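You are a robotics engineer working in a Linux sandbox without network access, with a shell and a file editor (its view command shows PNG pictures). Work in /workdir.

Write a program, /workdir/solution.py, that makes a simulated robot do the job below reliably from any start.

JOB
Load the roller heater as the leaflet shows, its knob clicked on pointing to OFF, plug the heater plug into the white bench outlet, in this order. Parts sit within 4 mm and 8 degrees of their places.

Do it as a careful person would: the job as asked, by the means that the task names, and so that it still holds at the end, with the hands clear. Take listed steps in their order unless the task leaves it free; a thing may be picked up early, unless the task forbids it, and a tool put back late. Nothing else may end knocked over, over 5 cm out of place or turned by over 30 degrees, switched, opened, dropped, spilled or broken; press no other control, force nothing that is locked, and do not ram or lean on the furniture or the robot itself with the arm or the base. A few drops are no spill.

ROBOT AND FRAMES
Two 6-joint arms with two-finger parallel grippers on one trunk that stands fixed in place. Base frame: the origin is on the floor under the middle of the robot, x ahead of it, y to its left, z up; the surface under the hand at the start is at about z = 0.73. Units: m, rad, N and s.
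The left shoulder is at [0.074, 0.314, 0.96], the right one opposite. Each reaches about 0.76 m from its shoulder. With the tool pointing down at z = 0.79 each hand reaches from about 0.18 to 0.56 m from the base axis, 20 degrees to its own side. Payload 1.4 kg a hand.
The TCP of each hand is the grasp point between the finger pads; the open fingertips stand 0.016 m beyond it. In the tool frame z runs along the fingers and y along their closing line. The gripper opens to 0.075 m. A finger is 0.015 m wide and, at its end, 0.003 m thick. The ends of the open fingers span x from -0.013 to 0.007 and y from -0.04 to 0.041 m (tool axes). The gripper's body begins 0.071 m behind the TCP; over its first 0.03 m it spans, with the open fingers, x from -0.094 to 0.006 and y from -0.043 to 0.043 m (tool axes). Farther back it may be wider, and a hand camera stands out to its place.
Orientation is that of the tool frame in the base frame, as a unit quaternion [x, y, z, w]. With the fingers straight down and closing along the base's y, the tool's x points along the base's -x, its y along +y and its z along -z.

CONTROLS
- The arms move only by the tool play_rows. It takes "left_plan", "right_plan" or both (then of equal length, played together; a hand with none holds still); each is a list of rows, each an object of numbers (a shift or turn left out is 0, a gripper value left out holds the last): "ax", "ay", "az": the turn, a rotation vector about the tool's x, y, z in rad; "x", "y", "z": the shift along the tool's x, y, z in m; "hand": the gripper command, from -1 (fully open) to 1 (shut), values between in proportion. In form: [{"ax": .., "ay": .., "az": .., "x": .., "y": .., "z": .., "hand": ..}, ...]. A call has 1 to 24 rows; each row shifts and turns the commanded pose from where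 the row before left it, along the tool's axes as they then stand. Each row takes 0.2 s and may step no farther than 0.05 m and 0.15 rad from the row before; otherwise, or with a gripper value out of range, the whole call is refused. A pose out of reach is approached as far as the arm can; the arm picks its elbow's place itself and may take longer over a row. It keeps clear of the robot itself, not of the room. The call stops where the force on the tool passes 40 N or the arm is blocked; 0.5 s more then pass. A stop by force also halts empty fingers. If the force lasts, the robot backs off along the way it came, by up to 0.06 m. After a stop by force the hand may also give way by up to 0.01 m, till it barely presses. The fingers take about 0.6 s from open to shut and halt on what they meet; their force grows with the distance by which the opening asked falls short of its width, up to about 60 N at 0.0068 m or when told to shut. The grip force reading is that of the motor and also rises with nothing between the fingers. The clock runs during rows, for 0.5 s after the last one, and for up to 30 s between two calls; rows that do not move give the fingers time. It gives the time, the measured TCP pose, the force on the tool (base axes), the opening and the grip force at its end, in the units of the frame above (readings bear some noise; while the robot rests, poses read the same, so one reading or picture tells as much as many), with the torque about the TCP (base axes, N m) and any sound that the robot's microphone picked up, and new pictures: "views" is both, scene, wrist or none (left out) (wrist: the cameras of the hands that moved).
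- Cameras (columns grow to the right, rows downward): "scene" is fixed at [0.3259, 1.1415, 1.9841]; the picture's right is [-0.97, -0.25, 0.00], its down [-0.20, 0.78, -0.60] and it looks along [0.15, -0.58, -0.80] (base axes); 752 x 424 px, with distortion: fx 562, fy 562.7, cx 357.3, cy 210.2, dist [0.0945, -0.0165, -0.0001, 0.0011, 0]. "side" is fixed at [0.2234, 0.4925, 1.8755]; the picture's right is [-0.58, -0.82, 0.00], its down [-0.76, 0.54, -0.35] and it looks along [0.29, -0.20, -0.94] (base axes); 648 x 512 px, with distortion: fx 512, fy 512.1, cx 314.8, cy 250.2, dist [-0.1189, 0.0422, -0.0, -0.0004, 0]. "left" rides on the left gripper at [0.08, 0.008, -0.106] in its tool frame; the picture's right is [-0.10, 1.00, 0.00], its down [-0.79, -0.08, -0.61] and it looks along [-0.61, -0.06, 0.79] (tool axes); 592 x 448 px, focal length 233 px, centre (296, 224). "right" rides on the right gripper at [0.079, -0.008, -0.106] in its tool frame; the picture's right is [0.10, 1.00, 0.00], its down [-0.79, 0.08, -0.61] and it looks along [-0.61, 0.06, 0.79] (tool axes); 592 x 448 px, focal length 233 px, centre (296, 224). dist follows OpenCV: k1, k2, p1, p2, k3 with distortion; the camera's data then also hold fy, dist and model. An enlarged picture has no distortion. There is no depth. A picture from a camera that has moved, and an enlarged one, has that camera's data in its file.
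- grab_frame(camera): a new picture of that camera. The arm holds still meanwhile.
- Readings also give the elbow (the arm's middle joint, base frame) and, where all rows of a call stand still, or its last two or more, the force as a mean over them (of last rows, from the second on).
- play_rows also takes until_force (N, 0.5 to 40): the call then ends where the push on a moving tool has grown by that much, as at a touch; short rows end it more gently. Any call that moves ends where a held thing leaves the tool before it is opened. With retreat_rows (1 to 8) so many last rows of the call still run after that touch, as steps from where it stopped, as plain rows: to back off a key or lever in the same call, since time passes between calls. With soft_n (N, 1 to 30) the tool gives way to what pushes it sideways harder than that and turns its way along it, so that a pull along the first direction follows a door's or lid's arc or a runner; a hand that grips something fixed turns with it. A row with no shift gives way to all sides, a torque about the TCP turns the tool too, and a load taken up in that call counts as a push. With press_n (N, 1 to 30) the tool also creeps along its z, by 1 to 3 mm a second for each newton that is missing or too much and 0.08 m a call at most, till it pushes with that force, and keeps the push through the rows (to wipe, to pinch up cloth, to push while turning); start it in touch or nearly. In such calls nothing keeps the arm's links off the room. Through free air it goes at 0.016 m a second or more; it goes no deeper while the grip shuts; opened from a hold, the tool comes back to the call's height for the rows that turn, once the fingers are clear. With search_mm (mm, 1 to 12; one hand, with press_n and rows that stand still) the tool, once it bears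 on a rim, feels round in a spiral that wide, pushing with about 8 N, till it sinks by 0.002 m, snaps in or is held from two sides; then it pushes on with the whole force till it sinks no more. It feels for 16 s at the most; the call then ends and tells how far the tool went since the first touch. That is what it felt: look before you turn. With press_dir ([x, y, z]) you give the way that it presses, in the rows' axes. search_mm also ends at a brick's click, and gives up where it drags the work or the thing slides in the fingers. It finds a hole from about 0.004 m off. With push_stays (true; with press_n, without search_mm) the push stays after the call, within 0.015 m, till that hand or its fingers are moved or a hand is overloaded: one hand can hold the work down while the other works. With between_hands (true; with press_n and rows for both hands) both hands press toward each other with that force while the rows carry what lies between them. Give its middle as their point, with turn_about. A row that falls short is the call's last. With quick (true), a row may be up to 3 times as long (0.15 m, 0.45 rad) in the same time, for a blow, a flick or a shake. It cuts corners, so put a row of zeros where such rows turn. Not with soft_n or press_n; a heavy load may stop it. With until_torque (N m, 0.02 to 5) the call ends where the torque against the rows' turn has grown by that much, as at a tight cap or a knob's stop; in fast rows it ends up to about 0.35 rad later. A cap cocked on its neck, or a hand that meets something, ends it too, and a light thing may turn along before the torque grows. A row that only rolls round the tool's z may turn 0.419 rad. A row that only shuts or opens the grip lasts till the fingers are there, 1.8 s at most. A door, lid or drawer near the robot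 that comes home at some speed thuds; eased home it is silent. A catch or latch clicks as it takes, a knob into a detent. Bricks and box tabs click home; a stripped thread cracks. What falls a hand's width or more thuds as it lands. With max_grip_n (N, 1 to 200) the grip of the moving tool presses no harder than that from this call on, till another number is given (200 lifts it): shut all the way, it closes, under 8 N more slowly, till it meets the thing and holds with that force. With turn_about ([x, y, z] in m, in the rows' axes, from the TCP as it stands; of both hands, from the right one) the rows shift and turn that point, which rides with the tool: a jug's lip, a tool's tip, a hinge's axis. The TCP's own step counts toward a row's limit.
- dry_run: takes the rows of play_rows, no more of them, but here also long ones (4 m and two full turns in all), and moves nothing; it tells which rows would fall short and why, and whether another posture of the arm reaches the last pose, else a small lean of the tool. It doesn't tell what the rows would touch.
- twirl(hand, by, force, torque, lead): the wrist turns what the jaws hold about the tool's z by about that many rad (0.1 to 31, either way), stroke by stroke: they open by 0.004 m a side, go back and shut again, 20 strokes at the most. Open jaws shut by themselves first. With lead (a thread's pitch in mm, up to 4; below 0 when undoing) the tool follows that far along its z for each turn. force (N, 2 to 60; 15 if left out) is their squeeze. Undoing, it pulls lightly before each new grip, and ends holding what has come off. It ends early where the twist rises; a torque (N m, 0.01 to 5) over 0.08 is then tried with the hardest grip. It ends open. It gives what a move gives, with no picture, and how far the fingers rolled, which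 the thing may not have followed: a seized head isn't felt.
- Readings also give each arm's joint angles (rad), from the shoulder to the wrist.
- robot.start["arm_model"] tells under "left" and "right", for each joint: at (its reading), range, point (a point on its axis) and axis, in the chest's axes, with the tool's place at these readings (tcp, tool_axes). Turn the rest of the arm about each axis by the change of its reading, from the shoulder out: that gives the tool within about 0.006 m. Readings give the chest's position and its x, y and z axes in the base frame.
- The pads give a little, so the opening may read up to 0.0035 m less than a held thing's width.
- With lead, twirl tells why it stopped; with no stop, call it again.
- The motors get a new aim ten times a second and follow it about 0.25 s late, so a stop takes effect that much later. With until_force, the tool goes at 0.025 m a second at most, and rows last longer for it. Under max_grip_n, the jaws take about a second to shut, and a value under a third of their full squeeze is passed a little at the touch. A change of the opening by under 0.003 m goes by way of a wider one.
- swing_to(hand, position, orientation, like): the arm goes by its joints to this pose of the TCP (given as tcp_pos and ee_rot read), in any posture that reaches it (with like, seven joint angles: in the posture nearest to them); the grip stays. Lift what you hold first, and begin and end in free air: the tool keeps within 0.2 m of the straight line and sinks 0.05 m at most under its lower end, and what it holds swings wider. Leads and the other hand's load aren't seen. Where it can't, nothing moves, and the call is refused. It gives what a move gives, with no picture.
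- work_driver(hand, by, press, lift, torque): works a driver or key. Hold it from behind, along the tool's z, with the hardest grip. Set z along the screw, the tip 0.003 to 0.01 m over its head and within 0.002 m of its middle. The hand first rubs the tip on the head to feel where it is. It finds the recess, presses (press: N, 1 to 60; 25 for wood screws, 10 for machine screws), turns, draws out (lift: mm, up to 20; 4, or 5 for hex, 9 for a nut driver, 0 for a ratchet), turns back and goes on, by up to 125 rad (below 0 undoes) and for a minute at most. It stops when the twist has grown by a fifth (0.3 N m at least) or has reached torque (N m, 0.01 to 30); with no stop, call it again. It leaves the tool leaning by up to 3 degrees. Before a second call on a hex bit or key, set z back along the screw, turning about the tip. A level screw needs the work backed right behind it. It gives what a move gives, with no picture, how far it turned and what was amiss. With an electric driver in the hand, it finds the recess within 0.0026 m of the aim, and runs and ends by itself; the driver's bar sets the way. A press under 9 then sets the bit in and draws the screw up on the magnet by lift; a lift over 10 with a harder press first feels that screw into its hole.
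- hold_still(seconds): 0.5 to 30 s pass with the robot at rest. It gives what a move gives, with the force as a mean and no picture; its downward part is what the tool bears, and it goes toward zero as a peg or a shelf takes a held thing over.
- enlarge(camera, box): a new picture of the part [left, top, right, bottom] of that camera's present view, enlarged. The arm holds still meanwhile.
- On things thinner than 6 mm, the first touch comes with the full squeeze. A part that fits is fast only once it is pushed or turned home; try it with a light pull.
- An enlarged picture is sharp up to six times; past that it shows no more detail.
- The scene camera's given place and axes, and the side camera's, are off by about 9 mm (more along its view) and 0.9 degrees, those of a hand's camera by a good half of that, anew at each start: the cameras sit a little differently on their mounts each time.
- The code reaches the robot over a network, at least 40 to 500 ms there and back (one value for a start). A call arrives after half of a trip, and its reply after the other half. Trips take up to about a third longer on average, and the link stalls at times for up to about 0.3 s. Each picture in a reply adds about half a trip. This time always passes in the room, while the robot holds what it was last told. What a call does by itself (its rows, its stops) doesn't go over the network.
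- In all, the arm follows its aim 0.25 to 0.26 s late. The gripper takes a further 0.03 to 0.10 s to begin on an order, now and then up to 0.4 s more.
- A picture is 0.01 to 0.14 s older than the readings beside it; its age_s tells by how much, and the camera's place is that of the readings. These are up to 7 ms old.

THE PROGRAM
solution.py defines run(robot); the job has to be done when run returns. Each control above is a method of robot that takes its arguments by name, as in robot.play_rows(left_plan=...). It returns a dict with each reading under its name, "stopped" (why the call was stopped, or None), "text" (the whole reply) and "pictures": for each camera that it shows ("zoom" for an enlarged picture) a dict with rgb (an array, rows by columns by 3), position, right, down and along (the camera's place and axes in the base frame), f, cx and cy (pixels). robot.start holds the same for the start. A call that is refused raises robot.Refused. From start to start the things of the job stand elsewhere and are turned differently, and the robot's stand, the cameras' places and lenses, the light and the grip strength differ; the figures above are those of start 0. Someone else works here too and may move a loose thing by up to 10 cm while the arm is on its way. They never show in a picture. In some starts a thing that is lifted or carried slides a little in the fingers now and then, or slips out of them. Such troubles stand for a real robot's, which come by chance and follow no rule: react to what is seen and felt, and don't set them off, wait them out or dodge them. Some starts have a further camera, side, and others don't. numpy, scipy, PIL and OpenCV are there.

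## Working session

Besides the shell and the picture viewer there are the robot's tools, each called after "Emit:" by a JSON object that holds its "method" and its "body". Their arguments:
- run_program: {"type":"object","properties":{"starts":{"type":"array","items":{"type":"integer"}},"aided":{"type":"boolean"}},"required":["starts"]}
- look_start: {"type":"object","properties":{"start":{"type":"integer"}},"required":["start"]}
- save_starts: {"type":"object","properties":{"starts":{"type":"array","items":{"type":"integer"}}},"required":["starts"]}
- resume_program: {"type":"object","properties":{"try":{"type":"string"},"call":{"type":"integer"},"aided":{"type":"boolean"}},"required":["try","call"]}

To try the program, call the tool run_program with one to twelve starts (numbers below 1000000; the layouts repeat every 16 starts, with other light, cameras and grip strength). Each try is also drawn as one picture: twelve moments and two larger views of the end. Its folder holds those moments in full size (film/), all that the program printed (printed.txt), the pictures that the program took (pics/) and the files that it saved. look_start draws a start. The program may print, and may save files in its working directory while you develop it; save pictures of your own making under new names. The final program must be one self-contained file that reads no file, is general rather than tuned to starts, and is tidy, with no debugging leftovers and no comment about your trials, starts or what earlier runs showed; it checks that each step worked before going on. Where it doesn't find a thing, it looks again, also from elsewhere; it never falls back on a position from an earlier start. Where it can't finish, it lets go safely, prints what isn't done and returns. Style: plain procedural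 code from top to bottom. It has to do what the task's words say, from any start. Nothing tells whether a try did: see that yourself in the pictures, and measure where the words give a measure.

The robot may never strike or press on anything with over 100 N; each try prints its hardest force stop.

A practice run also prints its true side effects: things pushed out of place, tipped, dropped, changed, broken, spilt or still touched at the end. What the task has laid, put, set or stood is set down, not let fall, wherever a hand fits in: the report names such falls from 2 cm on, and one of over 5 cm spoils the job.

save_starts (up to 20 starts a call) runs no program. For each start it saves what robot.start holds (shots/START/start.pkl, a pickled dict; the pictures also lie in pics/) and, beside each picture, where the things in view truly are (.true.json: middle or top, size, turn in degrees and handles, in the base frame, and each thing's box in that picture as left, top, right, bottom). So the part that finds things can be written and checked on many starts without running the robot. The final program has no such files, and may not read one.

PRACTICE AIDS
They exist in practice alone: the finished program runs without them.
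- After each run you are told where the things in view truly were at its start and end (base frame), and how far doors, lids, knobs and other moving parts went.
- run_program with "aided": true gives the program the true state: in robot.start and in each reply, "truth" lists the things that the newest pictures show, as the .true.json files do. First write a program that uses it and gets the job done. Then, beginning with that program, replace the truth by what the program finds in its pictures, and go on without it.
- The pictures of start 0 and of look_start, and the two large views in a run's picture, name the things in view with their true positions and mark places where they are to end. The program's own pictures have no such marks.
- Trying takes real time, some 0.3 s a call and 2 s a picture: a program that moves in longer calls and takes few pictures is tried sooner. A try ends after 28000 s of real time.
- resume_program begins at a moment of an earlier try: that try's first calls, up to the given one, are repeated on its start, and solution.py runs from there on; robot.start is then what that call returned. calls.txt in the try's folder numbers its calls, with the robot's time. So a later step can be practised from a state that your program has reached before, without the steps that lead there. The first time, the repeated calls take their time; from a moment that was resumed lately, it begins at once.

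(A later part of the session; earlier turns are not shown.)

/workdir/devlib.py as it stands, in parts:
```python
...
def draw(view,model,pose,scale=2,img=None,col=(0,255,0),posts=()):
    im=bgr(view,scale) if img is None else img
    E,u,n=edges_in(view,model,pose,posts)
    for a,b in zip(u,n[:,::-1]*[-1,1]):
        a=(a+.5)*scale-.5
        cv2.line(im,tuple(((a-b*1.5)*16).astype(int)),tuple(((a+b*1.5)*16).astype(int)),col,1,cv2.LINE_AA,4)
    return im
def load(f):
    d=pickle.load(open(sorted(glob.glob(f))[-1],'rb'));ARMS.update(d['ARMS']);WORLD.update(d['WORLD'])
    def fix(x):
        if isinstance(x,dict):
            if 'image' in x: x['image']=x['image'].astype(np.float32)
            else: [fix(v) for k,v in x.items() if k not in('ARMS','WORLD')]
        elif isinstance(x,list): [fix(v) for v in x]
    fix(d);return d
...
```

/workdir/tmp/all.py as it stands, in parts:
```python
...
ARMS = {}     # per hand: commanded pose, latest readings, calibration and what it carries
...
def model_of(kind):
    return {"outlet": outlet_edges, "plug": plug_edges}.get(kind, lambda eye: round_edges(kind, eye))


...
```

```bash
cd /workdir && cat src/42_find.py src/44_things.py; sed -n 95,125p runs/043_start522/log.txt | cut -c1-200; ls runs/043_start522/*.pkl | tail -30; cat devlib.py
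```

```text
# ---------------------------------------------------------------- finding the loose things

def colours_of(view):
    """Masks of the colours in a picture, judged against the bench's, and its brightness."""
    if "colours" not in view:
        logs = np.log(view["image"] + 2) - np.log(bench_colour(view) + 2).astype(np.float32)
        red, blue, light = logs[..., 0] - logs[..., 1], logs[..., 2] - logs[..., 1], logs[..., 1]
        grey = (red > 0.13) & (red < 0.6) & (blue > -0.2) & (blue < 0.28)
        masks = {"large": (red > 0.38) & (blue > 0.28) & (blue > 0.58 * red),
                 "medium": (red > 0.55) & (blue > 0.1) & (blue < 0.58 * red),
                 "small": (red < 0.2) & (blue > 0.18), "bench": (np.abs(red) < 0.13) & (np.abs(blue) < 0.1),
                 "white": grey & (light > 0.1), "black": grey & (light < -0.25) | (light < -0.9) & (blue < 0.3),
                 "light": light, "seen": view["mask"] == 0}
        view["colours"] = {name: mask.astype(np.float32) for name, mask in masks.items()}
    return view["colours"]


def flat_colours(view, grid, *names):
    pixels = project(view, grid).astype(np.float32)
    return [sample(colours_of(view)[name], pixels, outside=0) for name in names]


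def bench_grid(view, height, cell, reach=0.42):
    """A level grid over the part of the bench that is near the camera."""
    eye = view["pose"][:2, 3]
    return level_grid(np.maximum(eye - reach, (0.18, -0.45)), np.minimum(eye + reach, (0.92, 0.92)),
                      BENCH_Z + height, cell)


def well_seen(view, points, fineness=1.7):
    """Which points the camera sees from near enough and steeply enough to tell what stands there."""
    sight = points - view["pose"][:3, 3]
    distance = np.linalg.norm(sight, axis=-1)
    return (distance < 0.45) & (-sight[..., 2] > fineness * distance ** 2) & (-sight[..., 2] > 0.2 * distance)


def patches_in(mask, grid):
    """The rectangles round the patches of a mask on a grid: middle, long side as a vector, and short side."""
    cell, found = grid[1, 0, 0] - grid[0, 0, 0], []
    for outline in cv2.findContours(mask.astype(np.uint8), cv2.RETR_EXTERNAL, cv2.CHAIN_APPROX_NONE)[0]:
        corners = cv2.boxPoints(cv2.minAreaRect(outline))[:, ::-1] * cell + grid[0, 0, :2]
        short, long = sorted(np.diff(corners[:3], axis=0), key=np.linalg.norm)
        found.append((corners.mean(0), long, np.linalg.norm(short)))
    return found


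def standing_rollers(view):
    """Kinds and rough poses of rollers, by the white dot in a coloured top."""
    cell = 0.002
    grid = bench_grid(view, ROUND["large"][1], cell)
    light, seen, *masks = flat_colours(view, grid, "light", "seen", *ROWS)
    dot = averaged(light, disc(0.003, cell)) - averaged(light, disc(0.01, cell, 0.006))
    dot = np.clip(dot / 0.3, 0, 1) + 0.1 * dot
    dot *= (averaged(seen, disc(0.01, cell)) > 0.9) & well_seen(view, grid)
    scores = np.array([dot * averaged(mask, disc(ROUND[kind][0] - 0.002, cell, 0.0065))
                       for kind, mask in zip(ROWS, masks)])
    return [(list(ROWS)[scores[:, i, j].argmax()], pose_at((*grid[i, j, :2], BENCH_Z)))
            for i, j in peaks(scores.max(0), 0.4, 0.02 / cell)]


def fallen_rollers(view):
    """Rough poses of rollers that lie on the bench, where an end is in sight to tell the top by its white dot."""
    cell, eye = 0.002, view["pose"][:3, 3]
    hiding = posts() + [(*carried(cover["pose"], (0, y, 0))[:2], HANDLE[0] + 0.002, cover["pose"][2, 3] + 2 * COVER[2],
                         cover["pose"][2, 3] + HANDLE_Z + HANDLE[2])
                        for cover in things_of("cover") for y in np.linspace(-HANDLE[1], HANDLE[1], 9)]
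    found = []
    for kind in ROWS:
        radius, height = ROUND[kind]
        grid = bench_grid(view, radius, cell)
        mask = (flat_colours(view, grid, kind)[0] > 0.5) & well_seen(view, grid)
        mask[mask] = ~behind_posts(grid[mask], eye, [(x, y, wide + 0.003, foot, top) for x, y, wide, foot, top in hiding])
        for middle, long, short in patches_in(mask, grid):
            if not (height - 0.008 < np.linalg.norm(long) < height + 2.5 * radius and 1.5 * radius < short < 3.3 * radius):
                continue
            long = long * np.sign(long @ (eye[:2] - middle))
            place = pose_at((*middle, BENCH_Z), np.arctan2(-long[1], -long[0]) * UP)
            pose = fit_on_bench(view, kind, place @ resting_poses(kind)[-1], 0.006)[0]
            end = carried(pose, height * UP)
            if unit(eye - end) @ pose[:3, 2] > 0.25:
                dot, rim = (np.median(flat_colours(view, carried(pose, ring(height * UP, size, 12)[:, :3]), "light"))
                            for size in (0.0015, radius - 0.003))
                found.append((kind, pose if dot > rim + 0.35 else pose @ pose_at(height * UP, (np.pi, 0, 0))))
    return found


def standing_pots(view):
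    """Rough poses of the pot, by its round white label."""
    cell = 0.002
    grid = bench_grid(view, ROUND["pot"][1], cell)
    white, seen = flat_colours(view, grid, "white", "seen")
    score = averaged(white, disc(0.016, cell)) - 1.5 * averaged(white, disc(0.024, cell, 0.018))
    score *= (averaged(seen, disc(0.022, cell)) > 0.95) & well_seen(view, grid)
    return [("pot", pose_at((*grid[cell][:2], BENCH_Z))) for cell in peaks(score, 0.45, 0.03 / cell)]


def pointer_yaw(view, pose):
    """Where the white line on the top of a knob points, and how much brighter than the rest of it it is."""
    angles, radii = np.meshgrid(np.arange(0, 360, 3) * DEGREE, np.linspace(0.005, 0.0115, 5), indexing="ij")
    points = np.stack([radii * np.cos(angles), radii * np.sin(angles), 0 * radii + POINTER_Z], -1)
    light = flat_colours(view, carried(pose, points.reshape(-1, 3)), "light")[0].reshape(radii.shape).mean(1)
    light = sum(np.roll(light, k) for k in range(-2, 3)) / 5
    return angles[light.argmax(), 0], light.max() - np.median(light)


def dark_lumps(view, height, radius):
    """Places on the bench where something black of this size stands."""
    cell = 0.002
    grid = bench_grid(view, height, cell)
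    top, seen = flat_colours(view, grid, "black", "seen")
    lump = np.minimum(top, flat_colours(view, grid - (height - 0.002) * UP, "black")[0])
    score = averaged(top + lump, disc(radius, cell)) / 2 - 1.5 * averaged(lump, disc(radius + 0.014, cell, radius + 0.006))
    score *= (averaged(seen, disc(radius + 0.008, cell)) > 0.95) & well_seen(view, grid)
    return [pose_at((*grid[cell][:2], BENCH_Z)) for cell in peaks(score, 0.45, 0.03 / cell)]


def standing_knobs(view):
    found = []
    for pose in dark_lumps(view, ROUND["knob"][1], 0.014):
        yaw, contrast = pointer_yaw(view, pose)
        if contrast > 0.4:
            found.append(("knob", pose @ pose_at(turn=yaw * UP)))
    return found


def lying_plugs(view):
    """Rough poses of the plug, round pin up, by its black body between the cord and the bright pins."""
    found = []
    for lump in dark_lumps(view, 2 * PLUG[0], 0.012):
        trials = np.array([lump @ pose_at(turn=yaw * UP) @ resting_poses("plug")[0] for yaw in np.arange(0, 360, 5) * DEGREE])
        cord = [(0, 0, 2 * PLUG[2] + z) for z in np.linspace(0.004, 0.02, 5)]
        pins = [(*pin, -z) for pin in [ROUND_PIN] + BLADES for z in np.linspace(0.003, 0.015, 4)]
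        black = flat_colours(view, carried(trials, cord), "black")[0].mean(1)
        metal = 1 - sum(flat_colours(view, carried(trials, pins), "black", "bench")).mean(1)
        found.append(("plug", trials[(black + 2 * metal).argmax()]))
    return found


def covers(view):
    """Rough poses of the cover, by its pink handle."""
    grid = bench_grid(view, HANDLE_Z, 0.002, 0.5)
    pink = (flat_colours(view, grid, "medium")[0] > 0.5) & well_seen(view, grid, 1.0)
    return [("cover", pose_at((*middle, BENCH_Z), np.arctan2(-long[0], long[1]) * UP))
            for middle, long, short in patches_in(pink, grid) if 0.06 < np.linalg.norm(long) < 0.125 and 0.01 < short < 0.07]


def outlets(view):
    """Rough poses of the outlet, by three dark holes in a white plate."""
    cell = 0.001
    rough = bench_grid(view, OUTLET_Z, 0.004)
    white = averaged(flat_colours(view, rough, "white")[0], disc(0.036, 0.004)) * well_seen(view, rough)
    found = []
    for middle in [rough[place] for place in peaks(white, 0.8, 15)[:6]]:
        grid = level_grid(middle - 0.04, middle + 0.04, middle[2], cell)
        light = flat_colours(view, grid, "light")[0]
        dark = np.clip(averaged(light, disc(0.005, cell, 0.0035)) - averaged(light, disc(0.0015, cell)), -1, 0.5)
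        trials = [pose_at(turn=yaw * UP) for yaw in np.arange(0, 360, 6) * DEGREE]
        scores = np.array([np.min([np.roll(dark, -np.round(carried(trial, (*hole, 0))[:2] / cell).astype(int), (0, 1))
                                   for hole in [ROUND_PIN] + BLADES], 0)[15:-15, 15:-15] for trial in trials])
        for k in np.argsort(-scores.max((1, 2)))[:1]:
            if scores[k].max() > 0.05:
                place = grid[15:, 15:][np.unravel_index(scores[k].argmax(), scores[k].shape)]
                found += [("outlet", shifted(trials[(k + third * 20) % 60], place)) for third in range(3)]
    return found


def posts(but=None):
    """The upright round things, as far as they hide others."""
    return [(*thing["pose"][:2, 3], ROUND[thing["kind"]][0], thing["pose"][2, 3],
             thing["pose"][2, 3] + ROUND[thing["kind"]][1])
            for thing in WORLD["things"] if thing is not but and thing["kind"] in ROUND and upright(thing["pose"])
            and thing["state"] != "held"]


def peg_posts():
    return [(*carried(WORLD["heater"], (x, y, 0))[:2], ROWS[kind]["peg"] + 0.001, BENCH_Z, BENCH_Z + PEG_TOP)
            for kind, x, y in PEGS]


def fit_cover(view, pose, spread, axes):
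    """The clear cover shows best by its pink tint. If it isn't where expected, its handle is sought first."""
    pink = cv2.GaussianBlur(view["image"] @ np.float32([2.5, -5, 2.5]), (0, 0), 0.7)
    on_handle = cv2.dilate((pink > 100).astype(np.uint8), np.ones((7, 7)))
    view = dict(view, image=np.dstack([pink] * 3), mask=view["mask"] * (1 - on_handle))
    handle, loose = pose @ pose_at(HANDLE_Z * UP), 0.25 * spread[5]
    best, share = fit_or_seek(view, cover_edges, handle, spread, 0.004, (), axes, enough=0)
    if share < 0.9:
        handle = fit_or_seek(dict(view, image=view["image"] / 3), handle_edges, handle, [0.006] * 3 + [0.003, 0.003, loose],
                             0.01, (), enough=0.9)[0]
        for tip, turn in ((0, 0), (0, -loose), (0, loose), (-0.035, 0), (0.035, 0)):
            fitted, met = fit_or_seek(view, cover_edges, handle @ pose_at(turn=(0, tip, turn)), spread, 0.004, (), axes, enough=0)
            if met > max(share + 0.02 + 1.5 * abs(tip), 0.55):
                best, share = fitted, met
    return best @ pose_at(-HANDLE_Z * UP), share


def fit_thing(view, kind, pose, spread, search=0.004, but=None, axes=AXES, enough=0.75):
    """Fit a thing's edges from a pose that is off by about search. Gives the pose and the share of edges met."""
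    if kind == "cover":
        return fit_cover(view, pose, spread, axes)
    return fit_or_seek(view, model_of(kind), pose, spread, search, posts(but) + peg_posts(), axes, enough)


# ---------------------------------------------------------------- the list of things
# A thing has a kind, a pose, a state ("loose", "held" or "placed") and the quality of its last sighting.

def blocks_of(thing):
    kind, pose = thing["kind"], thing["pose"]
    if kind == "cover":
        return [block(pose, COVER[0], COVER[1], 0, pose[2, 3] + 2 * COVER[2]),
                block(pose, HANDLE[0], HANDLE[1], 0, pose[2, 3] + HANDLE_Z + HANDLE[2])]
    if kind == "outlet":
        return [block(pose, 0, 0, OUTLET_BASE, pose[2, 3] - 0.008), block(pose, OUTLET_PLATE, OUTLET_PLATE, 0, pose[2, 3])]
    radius, (low, high) = girth_of(kind), carried(pose, [(0, 0, z) for z in span_of(kind)])
    axis = pose_at((low + high) / 2, np.arctan2(*(high - low)[1::-1]) * UP)
    top = max(low[2], high[2]) + radius * np.hypot(*pose[:2, 2])
    cord = [block(axis, 0.03, 0, 0.006, BENCH_Z + 0.016, (0.06, 0))] if kind == "plug" and not upright(pose) else []
    return [block(axis, np.hypot(*(high - low)[:2]) / 2, 0, radius, top)] + cord


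def girth_of(kind):
    return ROUND[kind][0] if kind in ROUND else {"plug": PLUG[0] + 0.002, "cover": COVER[0], "outlet": OUTLET_BASE}[kind]


def span_of(kind):
    return (0, ROUND[kind][1]) if kind in ROUND else {"plug": (-PIN_LENGTH, 2 * PLUG[2]), "cover": (0, 2 * HANDLE_Z),
                                                     "outlet": (0, 0)}[kind]


def points_of(kind):
    """Points on the outside of a thing, in its frame."""
    if kind == "cover":
        x, y, z = combinations(np.linspace(-1, 1, 11), np.linspace(-1, 1, 15), (0, 2))
        return (np.c_[x, y, z] * COVER)[np.maximum(np.abs(x), np.abs(y)) > 0.99]
    return np.vstack([ring([0, 0, z], girth_of(kind), 10)[:, :3] for z in np.linspace(*span_of(kind), 3)])


def middle_of(thing):
    return carried(thing["pose"], (0, 0, sum(span_of(thing["kind"])) / 2))


def things_of(kind, *states):
    return [thing for thing in WORLD["things"] if thing["kind"] == kind and (not states or thing["state"] in states)]


def forget(thing):
    WORLD["things"] = [kept for kept in WORLD["things"] if kept is not thing]
    WORLD["lost"] = middle_of(thing)


def note_fall(hand):
    """The hand's load has slipped out: it has to be found again, and so has all that it may have knocked."""
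    place = tool_of(hand)[:3, 3]
    for thing in WORLD["things"]:
        near = np.linalg.norm((middle_of(thing) - place)[:2]) < 0.15
        if thing is ARMS[hand]["load"] or near and thing["state"] == "loose" and thing["kind"] in ROUND:
            forget(thing)
    WORLD["lost"], ARMS[hand]["load"] = place, None


def fit_on_bench(view, kind, pose, search=0.004, but=None, widely=False):
    """Fit a thing that rests on the bench as it does in this pose; widely, allowing for an arm that is far off.

    From low down a roller's distance is the least sure, so a poor fit is also tried from nearer and farther.
    """
    turn = 1e-4 if upright(pose) and (kind in ROWS or kind == "pot") else 0.2
    height, tilt, enough = (search, 0.02, 0.75) if widely else (0.002, 0.005, 0)
    away, fits = unit((pose - view["pose"])[:3, 3] * [1, 1, 0]), []
    for more in (0, 0.012, -0.012) if kind in ROWS else (0,):
        fits.append(fit_thing(view, kind, shifted(pose, more * away), [search, search, height, tilt, tilt, turn], search,
                              but, enough=enough))
        if fits[0][1] > 0.85:
            break
    return best_fit(fits)


def grounded(kind, pose):
    """The pose of a thing on the bench without the error in height that the camera's posture has put into it."""
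    resting = min(resting_poses(kind), key=lambda resting: np.linalg.norm((resting - pose)[2, :3] * [1, 1, 10]))
    error = pose[2, 3] - resting[2, 3] - BENCH_Z
    return shifted(pose, -error * UP) if abs(error) < 0.012 else pose


def notice(view):
    """Bring the list of things up to date by a picture."""
    for old in WORLD["things"]:
        old["missed"] += bool(well_seen(view, middle_of(old)) & in_sight(view, middle_of(old)))
    add_sightings(view, [standing_rollers, standing_pots, standing_knobs, lying_plugs, covers, outlets])


def add_sightings(view, detectors):
    sightings = []
    for detect in detectors:
        for kind, pose in detect(view):
            if distances(pose[None, :3, 3] * [1, 1, 0] + (BENCH_Z + 0.03) * UP, heater_blocks())[0] < 0:
                continue
            thing = {"kind": kind, "pose": pose, "state": "loose"}
            known = next((old for old in WORLD["things"] if overlap(old, thing)), None)
            pose, share = fit_on_bench(view, kind, pose, 0.012 if kind == "cover" else 0.004, known)
            thing["pose"] = pose if kind == "outlet" else grounded(kind, pose)
            thing["quality"] = share / np.linalg.norm(middle_of(thing) - view["pose"][:3, 3]) ** 0.5
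            if share > 0.55:
                sightings.append(thing)
    for new in sorted(sightings, key=lambda thing: thing["quality"]):
        rivals = [old for old in WORLD["things"] if overlap(old, new)]
        same = [old for old in rivals if old["kind"] == new["kind"]]
        if any(old["state"] != "loose" for old in rivals):
            continue
        if same:
            moved = np.linalg.norm(middle_of(new) - middle_of(same[0])) > 0.01
            same[0].update(new if moved or new["quality"] > same[0]["quality"] else {}, missed=0)
        elif all(new["quality"] > old["quality"] or old["missed"] > 1 for old in rivals):
            WORLD["things"] = [old for old in WORLD["things"] if not overlap(old, new)] + [dict(new, missed=0)]
    for kind, count in COUNTS.items():
        while len(things_of(kind)) > count:
            forget(max(things_of(kind, "loose"), key=lambda thing: (thing["missed"], -thing["quality"])))


def overlap(one, two):
    apart = np.linalg.norm((middle_of(one) - middle_of(two))[:2])
    return "held" not in (one["state"], two["state"]) and apart < 0.8 * (girth_of(one["kind"]) + girth_of(two["kind"]))


def missing():
    return [kind for kind, count in COUNTS.items() if len(things_of(kind)) < count]


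 301.2 #183 c16 settle right 0 [-2.76  2.03 -5.21 -5.5   7.93 -0.9 ]
 302.6 #184 c16 settle right 1 [ 0.1  -0.5  -2.15  1.19  2.11 -0.29]
 304.1 #185 c16 settle right 2 [ 0.26 -0.54 -1.15  1.34  0.28 -0.7 ]
 305.7 #186 c16 grip 35.5 37.4 [ 0.29  0.91 -1.12  0.93 -6.43  2.39]
 305.7 #186 c16 tool_for -0.0374
 308.0 #187 c16   text: stopped in row 9 (right hand): the held thing left the tool; the commanded pose is now the measured one
 308.0 #187 c16 lost right large 0.0002 [ 0.68 -0.13  0.85]
 308.0 #187 c16 resync right stopped in row 9 (right hand): the held thing left the tool; the commanded pose is now the measured one [-3.  -1.1  0. ]
 308.0 #187 c16 search ['large'] right [ 0.68 -0.13] 0
 309.8 #188 c16 renew [ 0.78  0.68 -2.12 -5.08 -5.21 -6.33]
 310.5 #189 c16 renewed [-0.78  1.2  -1.12 -0.2   1.82 -1.12]
 311.7 #191 c16 load_part large -inf
 311.7 #191 c17 relay -2.5176 right (array([0.35, 0.09, 0.75]), array([0.81, 0.58, 0.  ]))
 311.7 #191 c17 approach right large [ 697.71 -144.48  748.7 ] -2.1742 52.8367
 317.6 #194 c17 hover 0.9 [-0.4  -0.92 -0.63]
 320.9 #196 c17 settle right 0 [-1.3   0.93 -4.66 -2.56  9.49  0.62]
 322.2 #197 c17 settle right 1 [-0.05  0.25 -2.15  2.65 -5.06  1.68]
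 323.8 #198 c17 settle right 2 [-0.65 -0.05 -0.17  1.83 -1.76  0.03]
 325.4 #199 c17 grip 35.5 37.4 [ 1.1   0.41 -1.39  3.36 -5.36 -1.76]
 325.4 #199 c17 tool_for -0.1717
 334.9 #203 c17 unsure 0.6667
 334.9 #203 c17 seek in hand 0.7
 334.9 #203 c18 load 0.7 [ -0.85  -0.18  -1.51   0.16 157.78   0.12] 35.6
 334.9 #203 c18 tool_for -3.9013
 342.7 #205 c18 settle right 0 [-1.    4.2   0.52  5.92 -9.43  5.73]
 344.2 #206 c18 settle right 1 [-0.61 -0.1  -0.61 -1.35 -1.06 -1.7 ]
 345.6 #207 c18 set down [ 0.34  1.61  1.39  3.73 -3.3   1.74] [-0.7 -1.4  0.2]
 348.5 #209 c19 load_part large -3.1312
 348.5 #209 c19 relay -2.0062 left (array([0.46, 0.46, 0.73]), array([-0., -0.,  1.]))
 348.5 #209 c20 approach left large [354.18  90.8  748.37] -3.1312 31.4749
 362.9 #214 c20 hover 0.9138 [ 7.21 -7.14 -1.45]
runs/043_start522/d0089_hover.pkl
runs/043_start522/d0099_load.pkl
runs/043_start522/d0108_hover.pkl
runs/043_start522/d0116_load.pkl
runs/043_start522/d0127_sits.pkl
runs/043_start522/d0127_state.pkl
runs/043_start522/d0130_hover.pkl
runs/043_start522/d0138_load.pkl
runs/043_start522/d0151_sits.pkl
runs/043_start522/d0151_state.pkl
runs/043_start522/d0155_hover.pkl
runs/043_start522/d0165_load.pkl
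runs/043_start522/d0176_sits.pkl
runs/043_start522/d0176_state.pkl
runs/043_start522/d0181_hover.pkl
runs/043_start522/d0191_search.pkl
runs/043_start522/d0194_hover.pkl
runs/043_start522/d0203_load.pkl
runs/043_start522/d0203_seek.pkl
runs/043_start522/d0214_hover.pkl
runs/043_start522/d0220_hover.pkl
runs/043_start522/d0223_hover.pkl
runs/043_start522/d0230_hover.pkl
runs/043_start522/d0235_hover.pkl
runs/043_start522/d0243_load.pkl
runs/043_start522/d0254_hover.pkl
runs/043_start522/d0263_search.pkl
runs/043_start522/d0266_search.pkl
runs/043_start522/d0271_hover.pkl
runs/043_start522/d0278_hover.pkl
import glob,pickle,json,sys,time
def _load():
    s=''.join(open(f).read() for f in sorted(glob.glob('/workdir/src/*.py')))
    open('/workdir/tmp/all.py','w').write(s)
    return compile(s,'/workdir/tmp/all.py','exec')
exec(_load())
from mont import mont
np.set_printoptions(precision=3,suppress=True,linewidth=200)
TR=pickle.load(open('/workdir/truth.pkl','rb'))
VERB=True
def note(*a):
    if VERB: print(*[round(x,4) if isinstance(x,float) else x for x in a])
def dump(*a,**k): pass
def loadlog(d): return pickle.load(open(d+'/log.pkl','rb'))
def start_of(s): return pickle.load(open(f'/workdir/shots/{s%16}/start.pkl','rb'))
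def read_of(r,h): return pose_at(r[h+"_tcp_pos"],Rotation.from_quat(r[h+"_ee_rot"]).as_rotvec())
def bgr(view,scale=1): return cv2.resize(np.clip(view['image'][...,::-1],0,255).astype(np.uint8),None,fx=scale,fy=scale,interpolation=cv2.INTER_CUBIC)
def draw(view,model,pose,scale=2,img=None,col=(0,255,0),posts=()):
    im=bgr(view,scale) if img is None else img
    E,u,n=edges_in(view,model,pose,posts)
    for a,b in zip(u,n[:,::-1]*[-1,1]):
        a=(a+.5)*scale-.5
        cv2.line(im,tuple(((a-b*1.5)*16).astype(int)),tuple(((a+b*1.5)*16).astype(int)),col,1,cv2.LINE_AA,4)
    return im
def load(f):
    d=pickle.load(open(sorted(glob.glob(f))[-1],'rb'));ARMS.update(d['ARMS']);WORLD.update(d['WORLD'])
    def fix(x):
        if isinstance(x,dict):
            if 'image' in x: x['image']=x['image'].astype(np.float32)
            else: [fix(v) for k,v in x.items() if k not in('ARMS','WORLD')]
        elif isinstance(x,list): [fix(v) for v in x]
    fix(d);return d
def truth(s,name): return [t for t in TR[s%16] if name in t['name']]
def sub(f,a,b):
    f='/workdir/src/'+f if '/' not in f else f
    s=open(f).read();assert s.count(a)==1,(f,a,s.count(a));open(f,'w').write(s.replace(a,b))
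def shape_fit(groups,make,H,names,reaches=(8,6,4,3,2,2),sig=.003,faint=2.):
    """groups: dicts view,pose,spread ; make(H)->model whose row count doesn't depend on small changes of H"""
    H=dict(H)
    for g in groups: g.setdefault('start',g['pose'])
    for reach in reaches:
        M=make(H);Ms=[make({**H,k:H[k]+1e-6}) for k in names];As=np.eye(len(names))/sig**2;bs=np.zeros(len(names))
        for g in groups:
            v=g['view'];pose,g['share'],A=fit_edges([v],M,g['pose'],g['spread'],(reach,),g.get('posts',()),faint=faint);g['pose']=pose
            if g['share']<.15: continue
            eye=carried(inverse(pose),v['pose'][:3,3]);E=M(eye);rows,u,n=edges_in(v,M,pose,g.get('posts',()))
            keys={tuple(r):i for i,r in enumerate(E)};idx=[keys[tuple(r)] for r in rows]
            off,st=nearest_edges(v,u,n,rows[:,9],reach);X=carried(pose,rows[:,:3])
            G=np.stack([((project(v,X+1e-5*e)-u)*n).sum(1)/1e-5 for e in np.eye(3)],1)
            Js=[]
            for m in Ms:
                E2=m(eye);Js.append((G*((E2[idx,:3]-rows[:,:3])@pose[:3,:3].T)).sum(1)/1e-6 if len(E2)==len(E) else np.zeros(len(rows)))
            Js=np.stack(Js,1);Js[np.abs(Js)>5e4]=0;J=np.hstack([G,np.cross(X-pose[:3,3],G),Js]);s=max(.5,reach/3)
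            w=np.clip((st-faint)/(3*faint),0,1)/(1+(off/s)**2)**2/(2*s)**2
            A=J.T@(J*w[:,None]);b=J.T@(w*off);P=np.diag(1/np.array(g['spread'])**2);A[:6,:6]+=P;b[:6]-=P@change_to(pose,g['start'])
            K=np.linalg.solve(A[:6,:6],A[:6,6:]);As+=A[6:,6:]-A[6:,:6]@K;bs+=b[6:]-K.T@b[:6]
        for k,x in zip(names,np.linalg.solve(As,bs)): H[k]+=x
    print(np.round([g['share'] for g in groups],2),{k:round(float(H[k])*1e3,2) for k in names})
    return H
def closeups(name):
    for s in (2,9,12,15):
        d=load(f'runs/009_start{s}/d*close.pkl')
        for v in d['close'][name]:
            if v: yield s,v
def crop(im,v,c,r,scale):
    u=project(v,c)*scale;h=int(r*v['f']/np.linalg.norm(c-v['pose'][:3,3])*scale);im=np.pad(im,((h,h),(h,h),(0,0)));x,y=np.clip(u.astype(int),0,np.array(im.shape[1::-1])-2*h)
    return cv2.resize(im[y:y+2*h,x:x+2*h],(300,300),interpolation=cv2.INTER_AREA)[::-1,::-1]
def layout(s):
    begin(start_of(s));WORLD.update(pickle.load(open('/workdir/tmp/lay.pkl','rb'))[s])
```

```bash
cd /workdir && cat mont.py; cat > t80.py <<'E'
exec(open('devlib.py').read())
ims=[]
for n,t in ((194,'hover'),(203,'load'),(214,'hover'),(223,'hover'),(230,'hover'),(235,'hover'),(254,'hover'),(271,'hover'),(278,'hover')):
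    d=load(f'runs/043_start522/d{n:04d}_{t}.pkl');v=d['view']
    print(n,d['pose'][:3,3],d['pose'][:3,2],v['tool'][:3,3],v['tool'][:3,2],v['tool'][:3,1],ARMS[v['hand']]['gap'])
    im=draw(v,model_of(d['kind']),d['pose'],1)
    ims.append(im[::-1,::-1])
cv2.imwrite('tmp/a.png',np.vstack([np.hstack(ims[i:i+3]) for i in (0,3,6)]))
E
python t80.py
```

```text
import sys,cv2,numpy as np
def mont(files,out,cols=2,scale=1.0,label=True):
    ims=[cv2.imread(f) if isinstance(f,str) else f for f in files]
    ims=[cv2.resize(i,None,fx=scale,fy=scale,interpolation=cv2.INTER_CUBIC if scale>1 else cv2.INTER_AREA) for i in ims]
    h=max(i.shape[0] for i in ims);w=max(i.shape[1] for i in ims)
    rows=(len(ims)+cols-1)//cols
    M=np.zeros((rows*h,cols*w,3),np.uint8)
    for k,i in enumerate(ims):
        r,c=divmod(k,cols); M[r*h:r*h+i.shape[0],c*w:c*w+i.shape[1]]=i
        if label: cv2.putText(M,(files[k].split('/')[-1] if isinstance(files[k],str) else str(k)),(c*w+3,r*h+12),0,0.4,(0,255,255),1)
    cv2.imwrite(out,M)
if __name__=='__main__':
    mont(sys.argv[4:],sys.argv[1],int(sys.argv[2]),float(sys.argv[3]))
194 [ 0.697 -0.145  0.748] [ 0.785 -0.619 -0.001] [ 0.715 -0.161  0.834] [ 0.742 -0.299 -0.6  ] [0.578 0.738 0.348] 0.0508
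203 [0.354 0.087 0.822] [ 0.793  0.585 -0.172] [0.374 0.1   0.827] [ 0.557  0.521 -0.647] [-0.562  0.81   0.169] 0.0356
214 [0.361 0.084 0.747] [ 0.767  0.642 -0.001] [0.397 0.122 0.833] [-0.309 -0.415 -0.856] [-0.569  0.802 -0.183] 0.0517
223 [0.362 0.084 0.747] [0.801 0.599 0.001] [0.402 0.112 0.829] [-0.312 -0.416 -0.854] [-0.591  0.789 -0.168] 0.0517
230 [0.364 0.084 0.747] [0.865 0.503 0.001] [0.399 0.115 0.828] [-0.229 -0.532 -0.815] [-0.561  0.756 -0.336] 0.0518
235 [0.363 0.086 0.747] [ 0.87   0.493 -0.001] [0.389 0.098 0.832] [ 0.295  0.175 -0.939] [-0.499  0.867  0.004] 0.0517
254 [0.429 0.017 0.749] [-0.584  0.812 -0.   ] [0.401 0.057 0.832] [ 0.424 -0.584 -0.692] [0.811 0.585 0.003] 0.0518
271 [0.406 0.036 0.746] [ 0.651 -0.759  0.001] [ 0.441 -0.001  0.834] [-0.318  0.382 -0.868] [0.756 0.654 0.011] 0.0511
278 [0.407 0.036 0.746] [ 0.652 -0.758  0.001] [0.436 0.    0.826] [-0.329  0.375 -0.867] [ 0.757  0.653 -0.004] 0.0511
```

View /workdir/tmp/a.png

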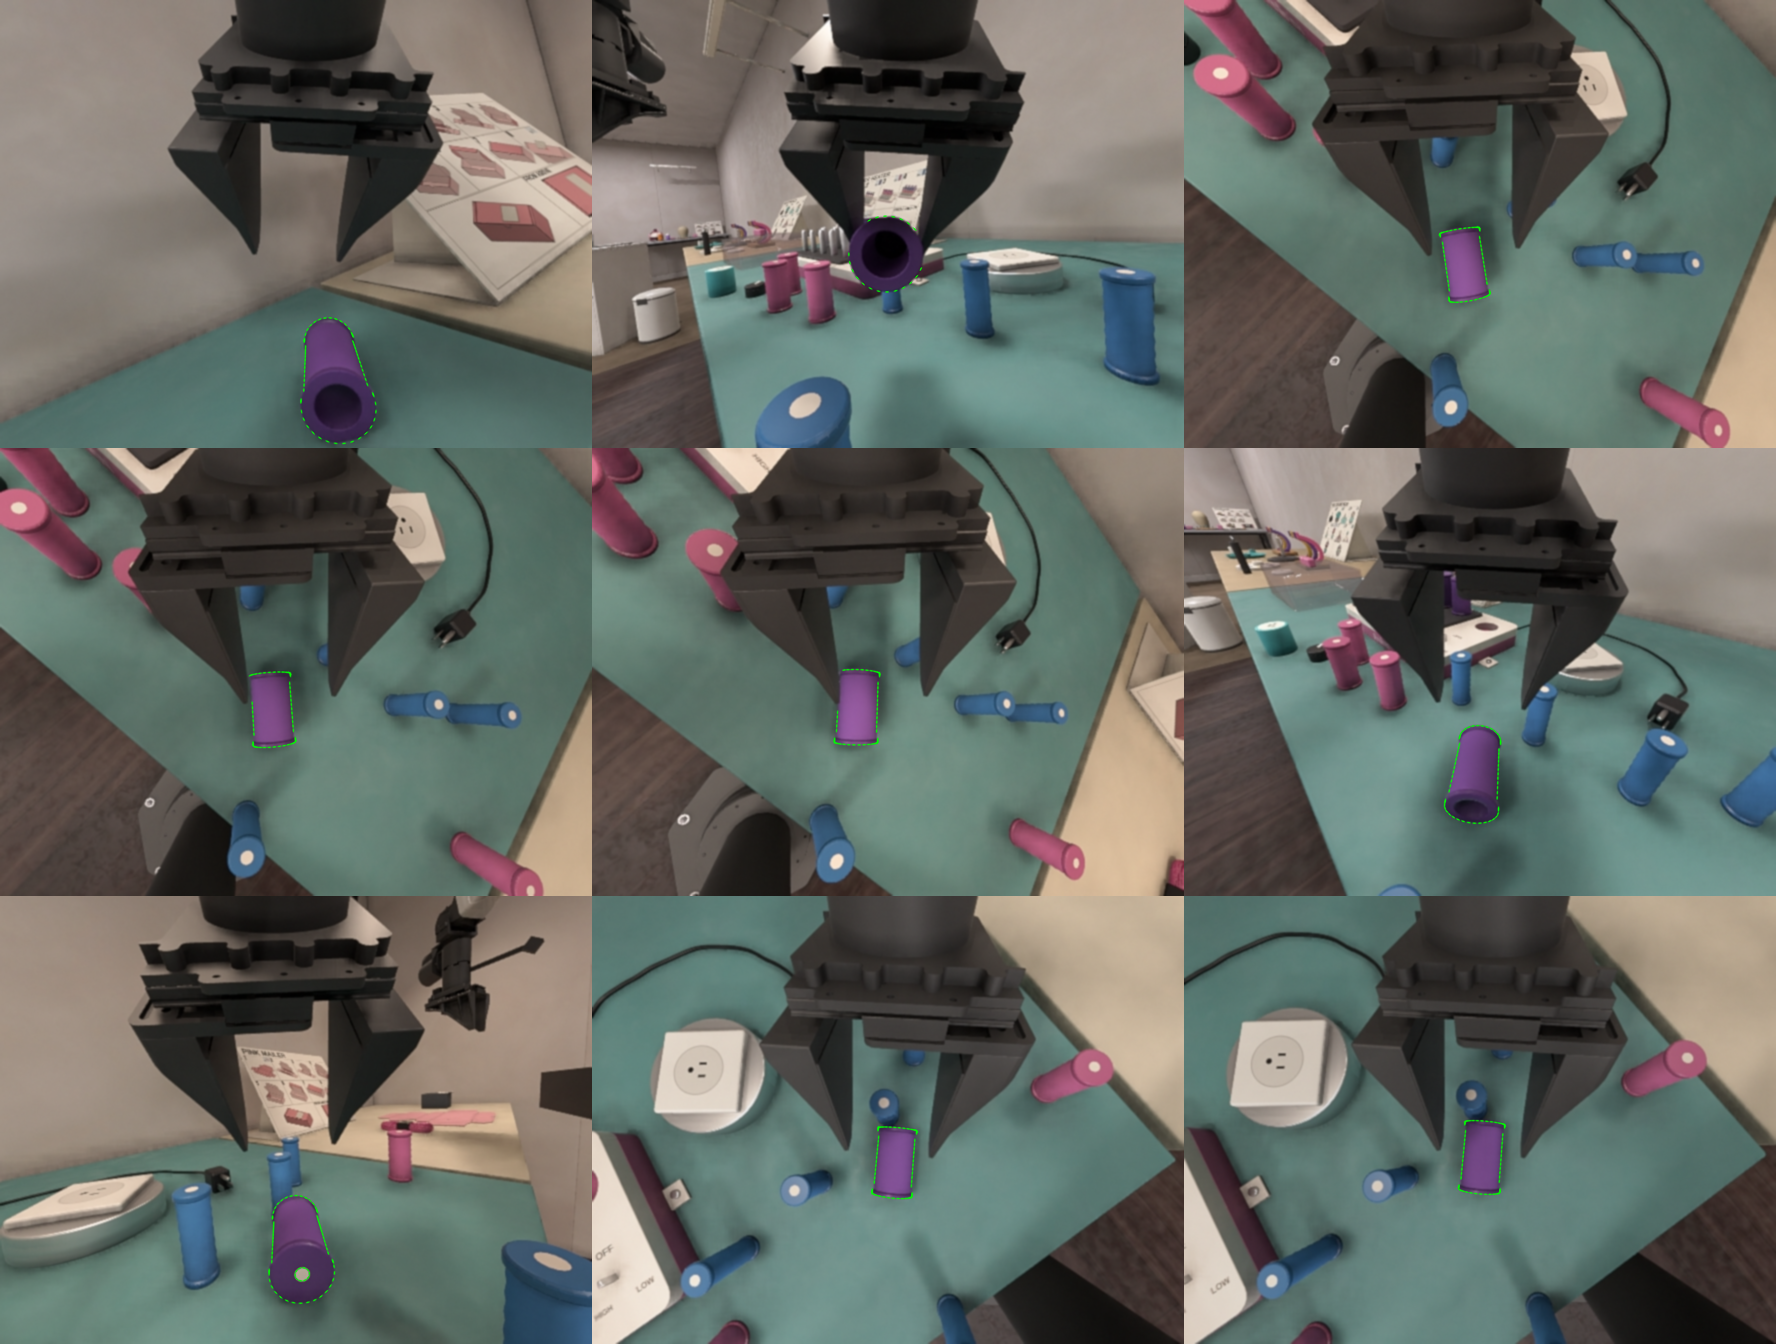

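```bash
cd /workdir && ls runs/041_start522/pics | grep png | tail -45 | tr '\n' ' '; tail -150 runs/041_start522/calls.txt | awk '{printf "%s:%s:%s ", $1,$2,substr($4,1,4)}'; python - <<'E'
import glob,cv2,numpy as np
from mont import mont
fs=sorted(glob.glob('runs/041_start522/pics/*.png'))
print(len(fs))
fs=fs[-60:]
ims=[]
for f in fs:
    im=cv2.imread(f)[::-1,::-1].copy();im=cv2.resize(im,(197,149),interpolation=cv2.INTER_AREA);cv2.putText(im,f.split('/')[-1][:7],(2,140),0,.4,(0,255,255));ims.append(im)
cv2.imwrite('tmp/a.png',np.vstack([np.hstack(ims[i:i+10]) for i in range(0,60,10)]))
E
```

```text
373_left.png 380_zoom.png 387_left.png 392_zoom.png 395_left.png 402_zoom.png 410_left.png 415_zoom.png 419_left.png 428_zoom.png 435_left.png 439_zoom.png 442_left.png 445_left.png 448_left.png 451_left.png 454_left.png 457_left.png 461_left.png 465_right.png 468_right.png 471_right.png 474_right.png 478_left.png 482_left.png 485_left.png 488_left.png 491_left.png 494_left.png 497_left.png 501_right.png 504_right.png 507_right.png 511_right.png 515_left.png 518_left.png 521_left.png 524_left.png 527_left.png 530_left.png 533_left.png 538_right.png 541_right.png 544_right.png 547_right.png 348:574.5:play 349:575.7:hold 350:575.8:grab 351:577.1:play 352:578.8:play 353:580.4:play 354:581.9:play 355:587.1:play 356:588.3:hold 357:588.3:enla 358:589.5:play 359:591.1:play 360:592.6:play 361:594.2:play 362:595.6:play 363:597.5:play 364:598.7:hold 365:598.7:grab 366:599.9:play 367:601.2:play 368:602.4:hold 369:602.5:enla 370:608.2:play 371:609.2:play 372:610.3:hold 373:610.4:grab 374:611.6:play 375:613.3:play 376:614.9:play 377:616.4:play 378:621.9:play 379:627.2:play 380:628.0:play 381:629.1:hold 382:629.1:enla 383:630.4:play 384:631.9:play 385:633.3:play 386:635.2:play 387:636.4:hold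 388:636.4:grab 389:637.4:play 390:638.8:play 391:639.9:hold 392:640.0:enla 393:644.2:play 394:645.3:hold 395:645.4:grab 396:648.6:play 397:649.8:hold 398:649.8:grab 399:652.4:play 400:653.5:hold 401:653.5:grab 402:657.3:play 403:658.5:hold 404:658.5:grab 405:660.7:play 406:661.8:hold 407:661.9:grab 408:664.2:play 409:665.4:hold 410:665.5:grab 411:668.1:play 412:669.2:hold 413:669.3:grab 414:673.3:play 415:677.0:play 416:678.2:hold 417:678.2:grab 418:681.0:play 419:682.1:hold 420:682.2:grab 421:684.5:play 422:685.7:hold 423:685.7:grab 424:689.2:play 425:690.3:hold 426:690.4:grab 427:696.0:play 428:700.7:play 429:701.9:hold 430:701.9:grab 431:705.5:play 432:706.7:hold 433:706.8:grab 434:709.3:play 435:710.4:hold 436:710.5:grab 437:714.1:play 438:715.3:hold 439:715.4:grab 440:717.6:play 441:718.7:hold 442:718.8:grab 443:721.4:play 444:722.5:hold 445:722.6:grab 446:724.8:play 447:725.9:hold 448:726.0:grab 449:729.6:play 450:733.1:play 451:734.3:hold 452:734.3:grab 453:737.1:play 454:738.2:hold 455:738.3:grab 456:740.7:play 457:741.8:hold 458:741.9:grab 459:745.0:play 460:746.1:hold 461:746.1:grab 462:751.7:play 463:756.5:play 464:757.6:hold 465:757.7:grab 466:761.1:play 467:762.3:hold 468:762.3:grab 469:764.9:play 470:766.0:hold 471:766.0:grab 472:769.5:play 473:770.6:hold 474:770.7:grab 475:772.8:play 476:774.0:hold 477:774.0:grab 478:776.4:play 479:777.5:hold 480:777.6:grab 481:780.0:play 482:781.2:hold 483:781.2:grab 484:785.0:play 485:788.5:play 486:789.7:hold 487:789.8:grab 488:792.5:play 489:793.7:hold 490:793.8:grab 491:796.1:play 492:797.3:hold 493:797.3:grab 494:800.3:play 495:801.5:hold 496:801.5:grab 497:807.1:play 132
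```

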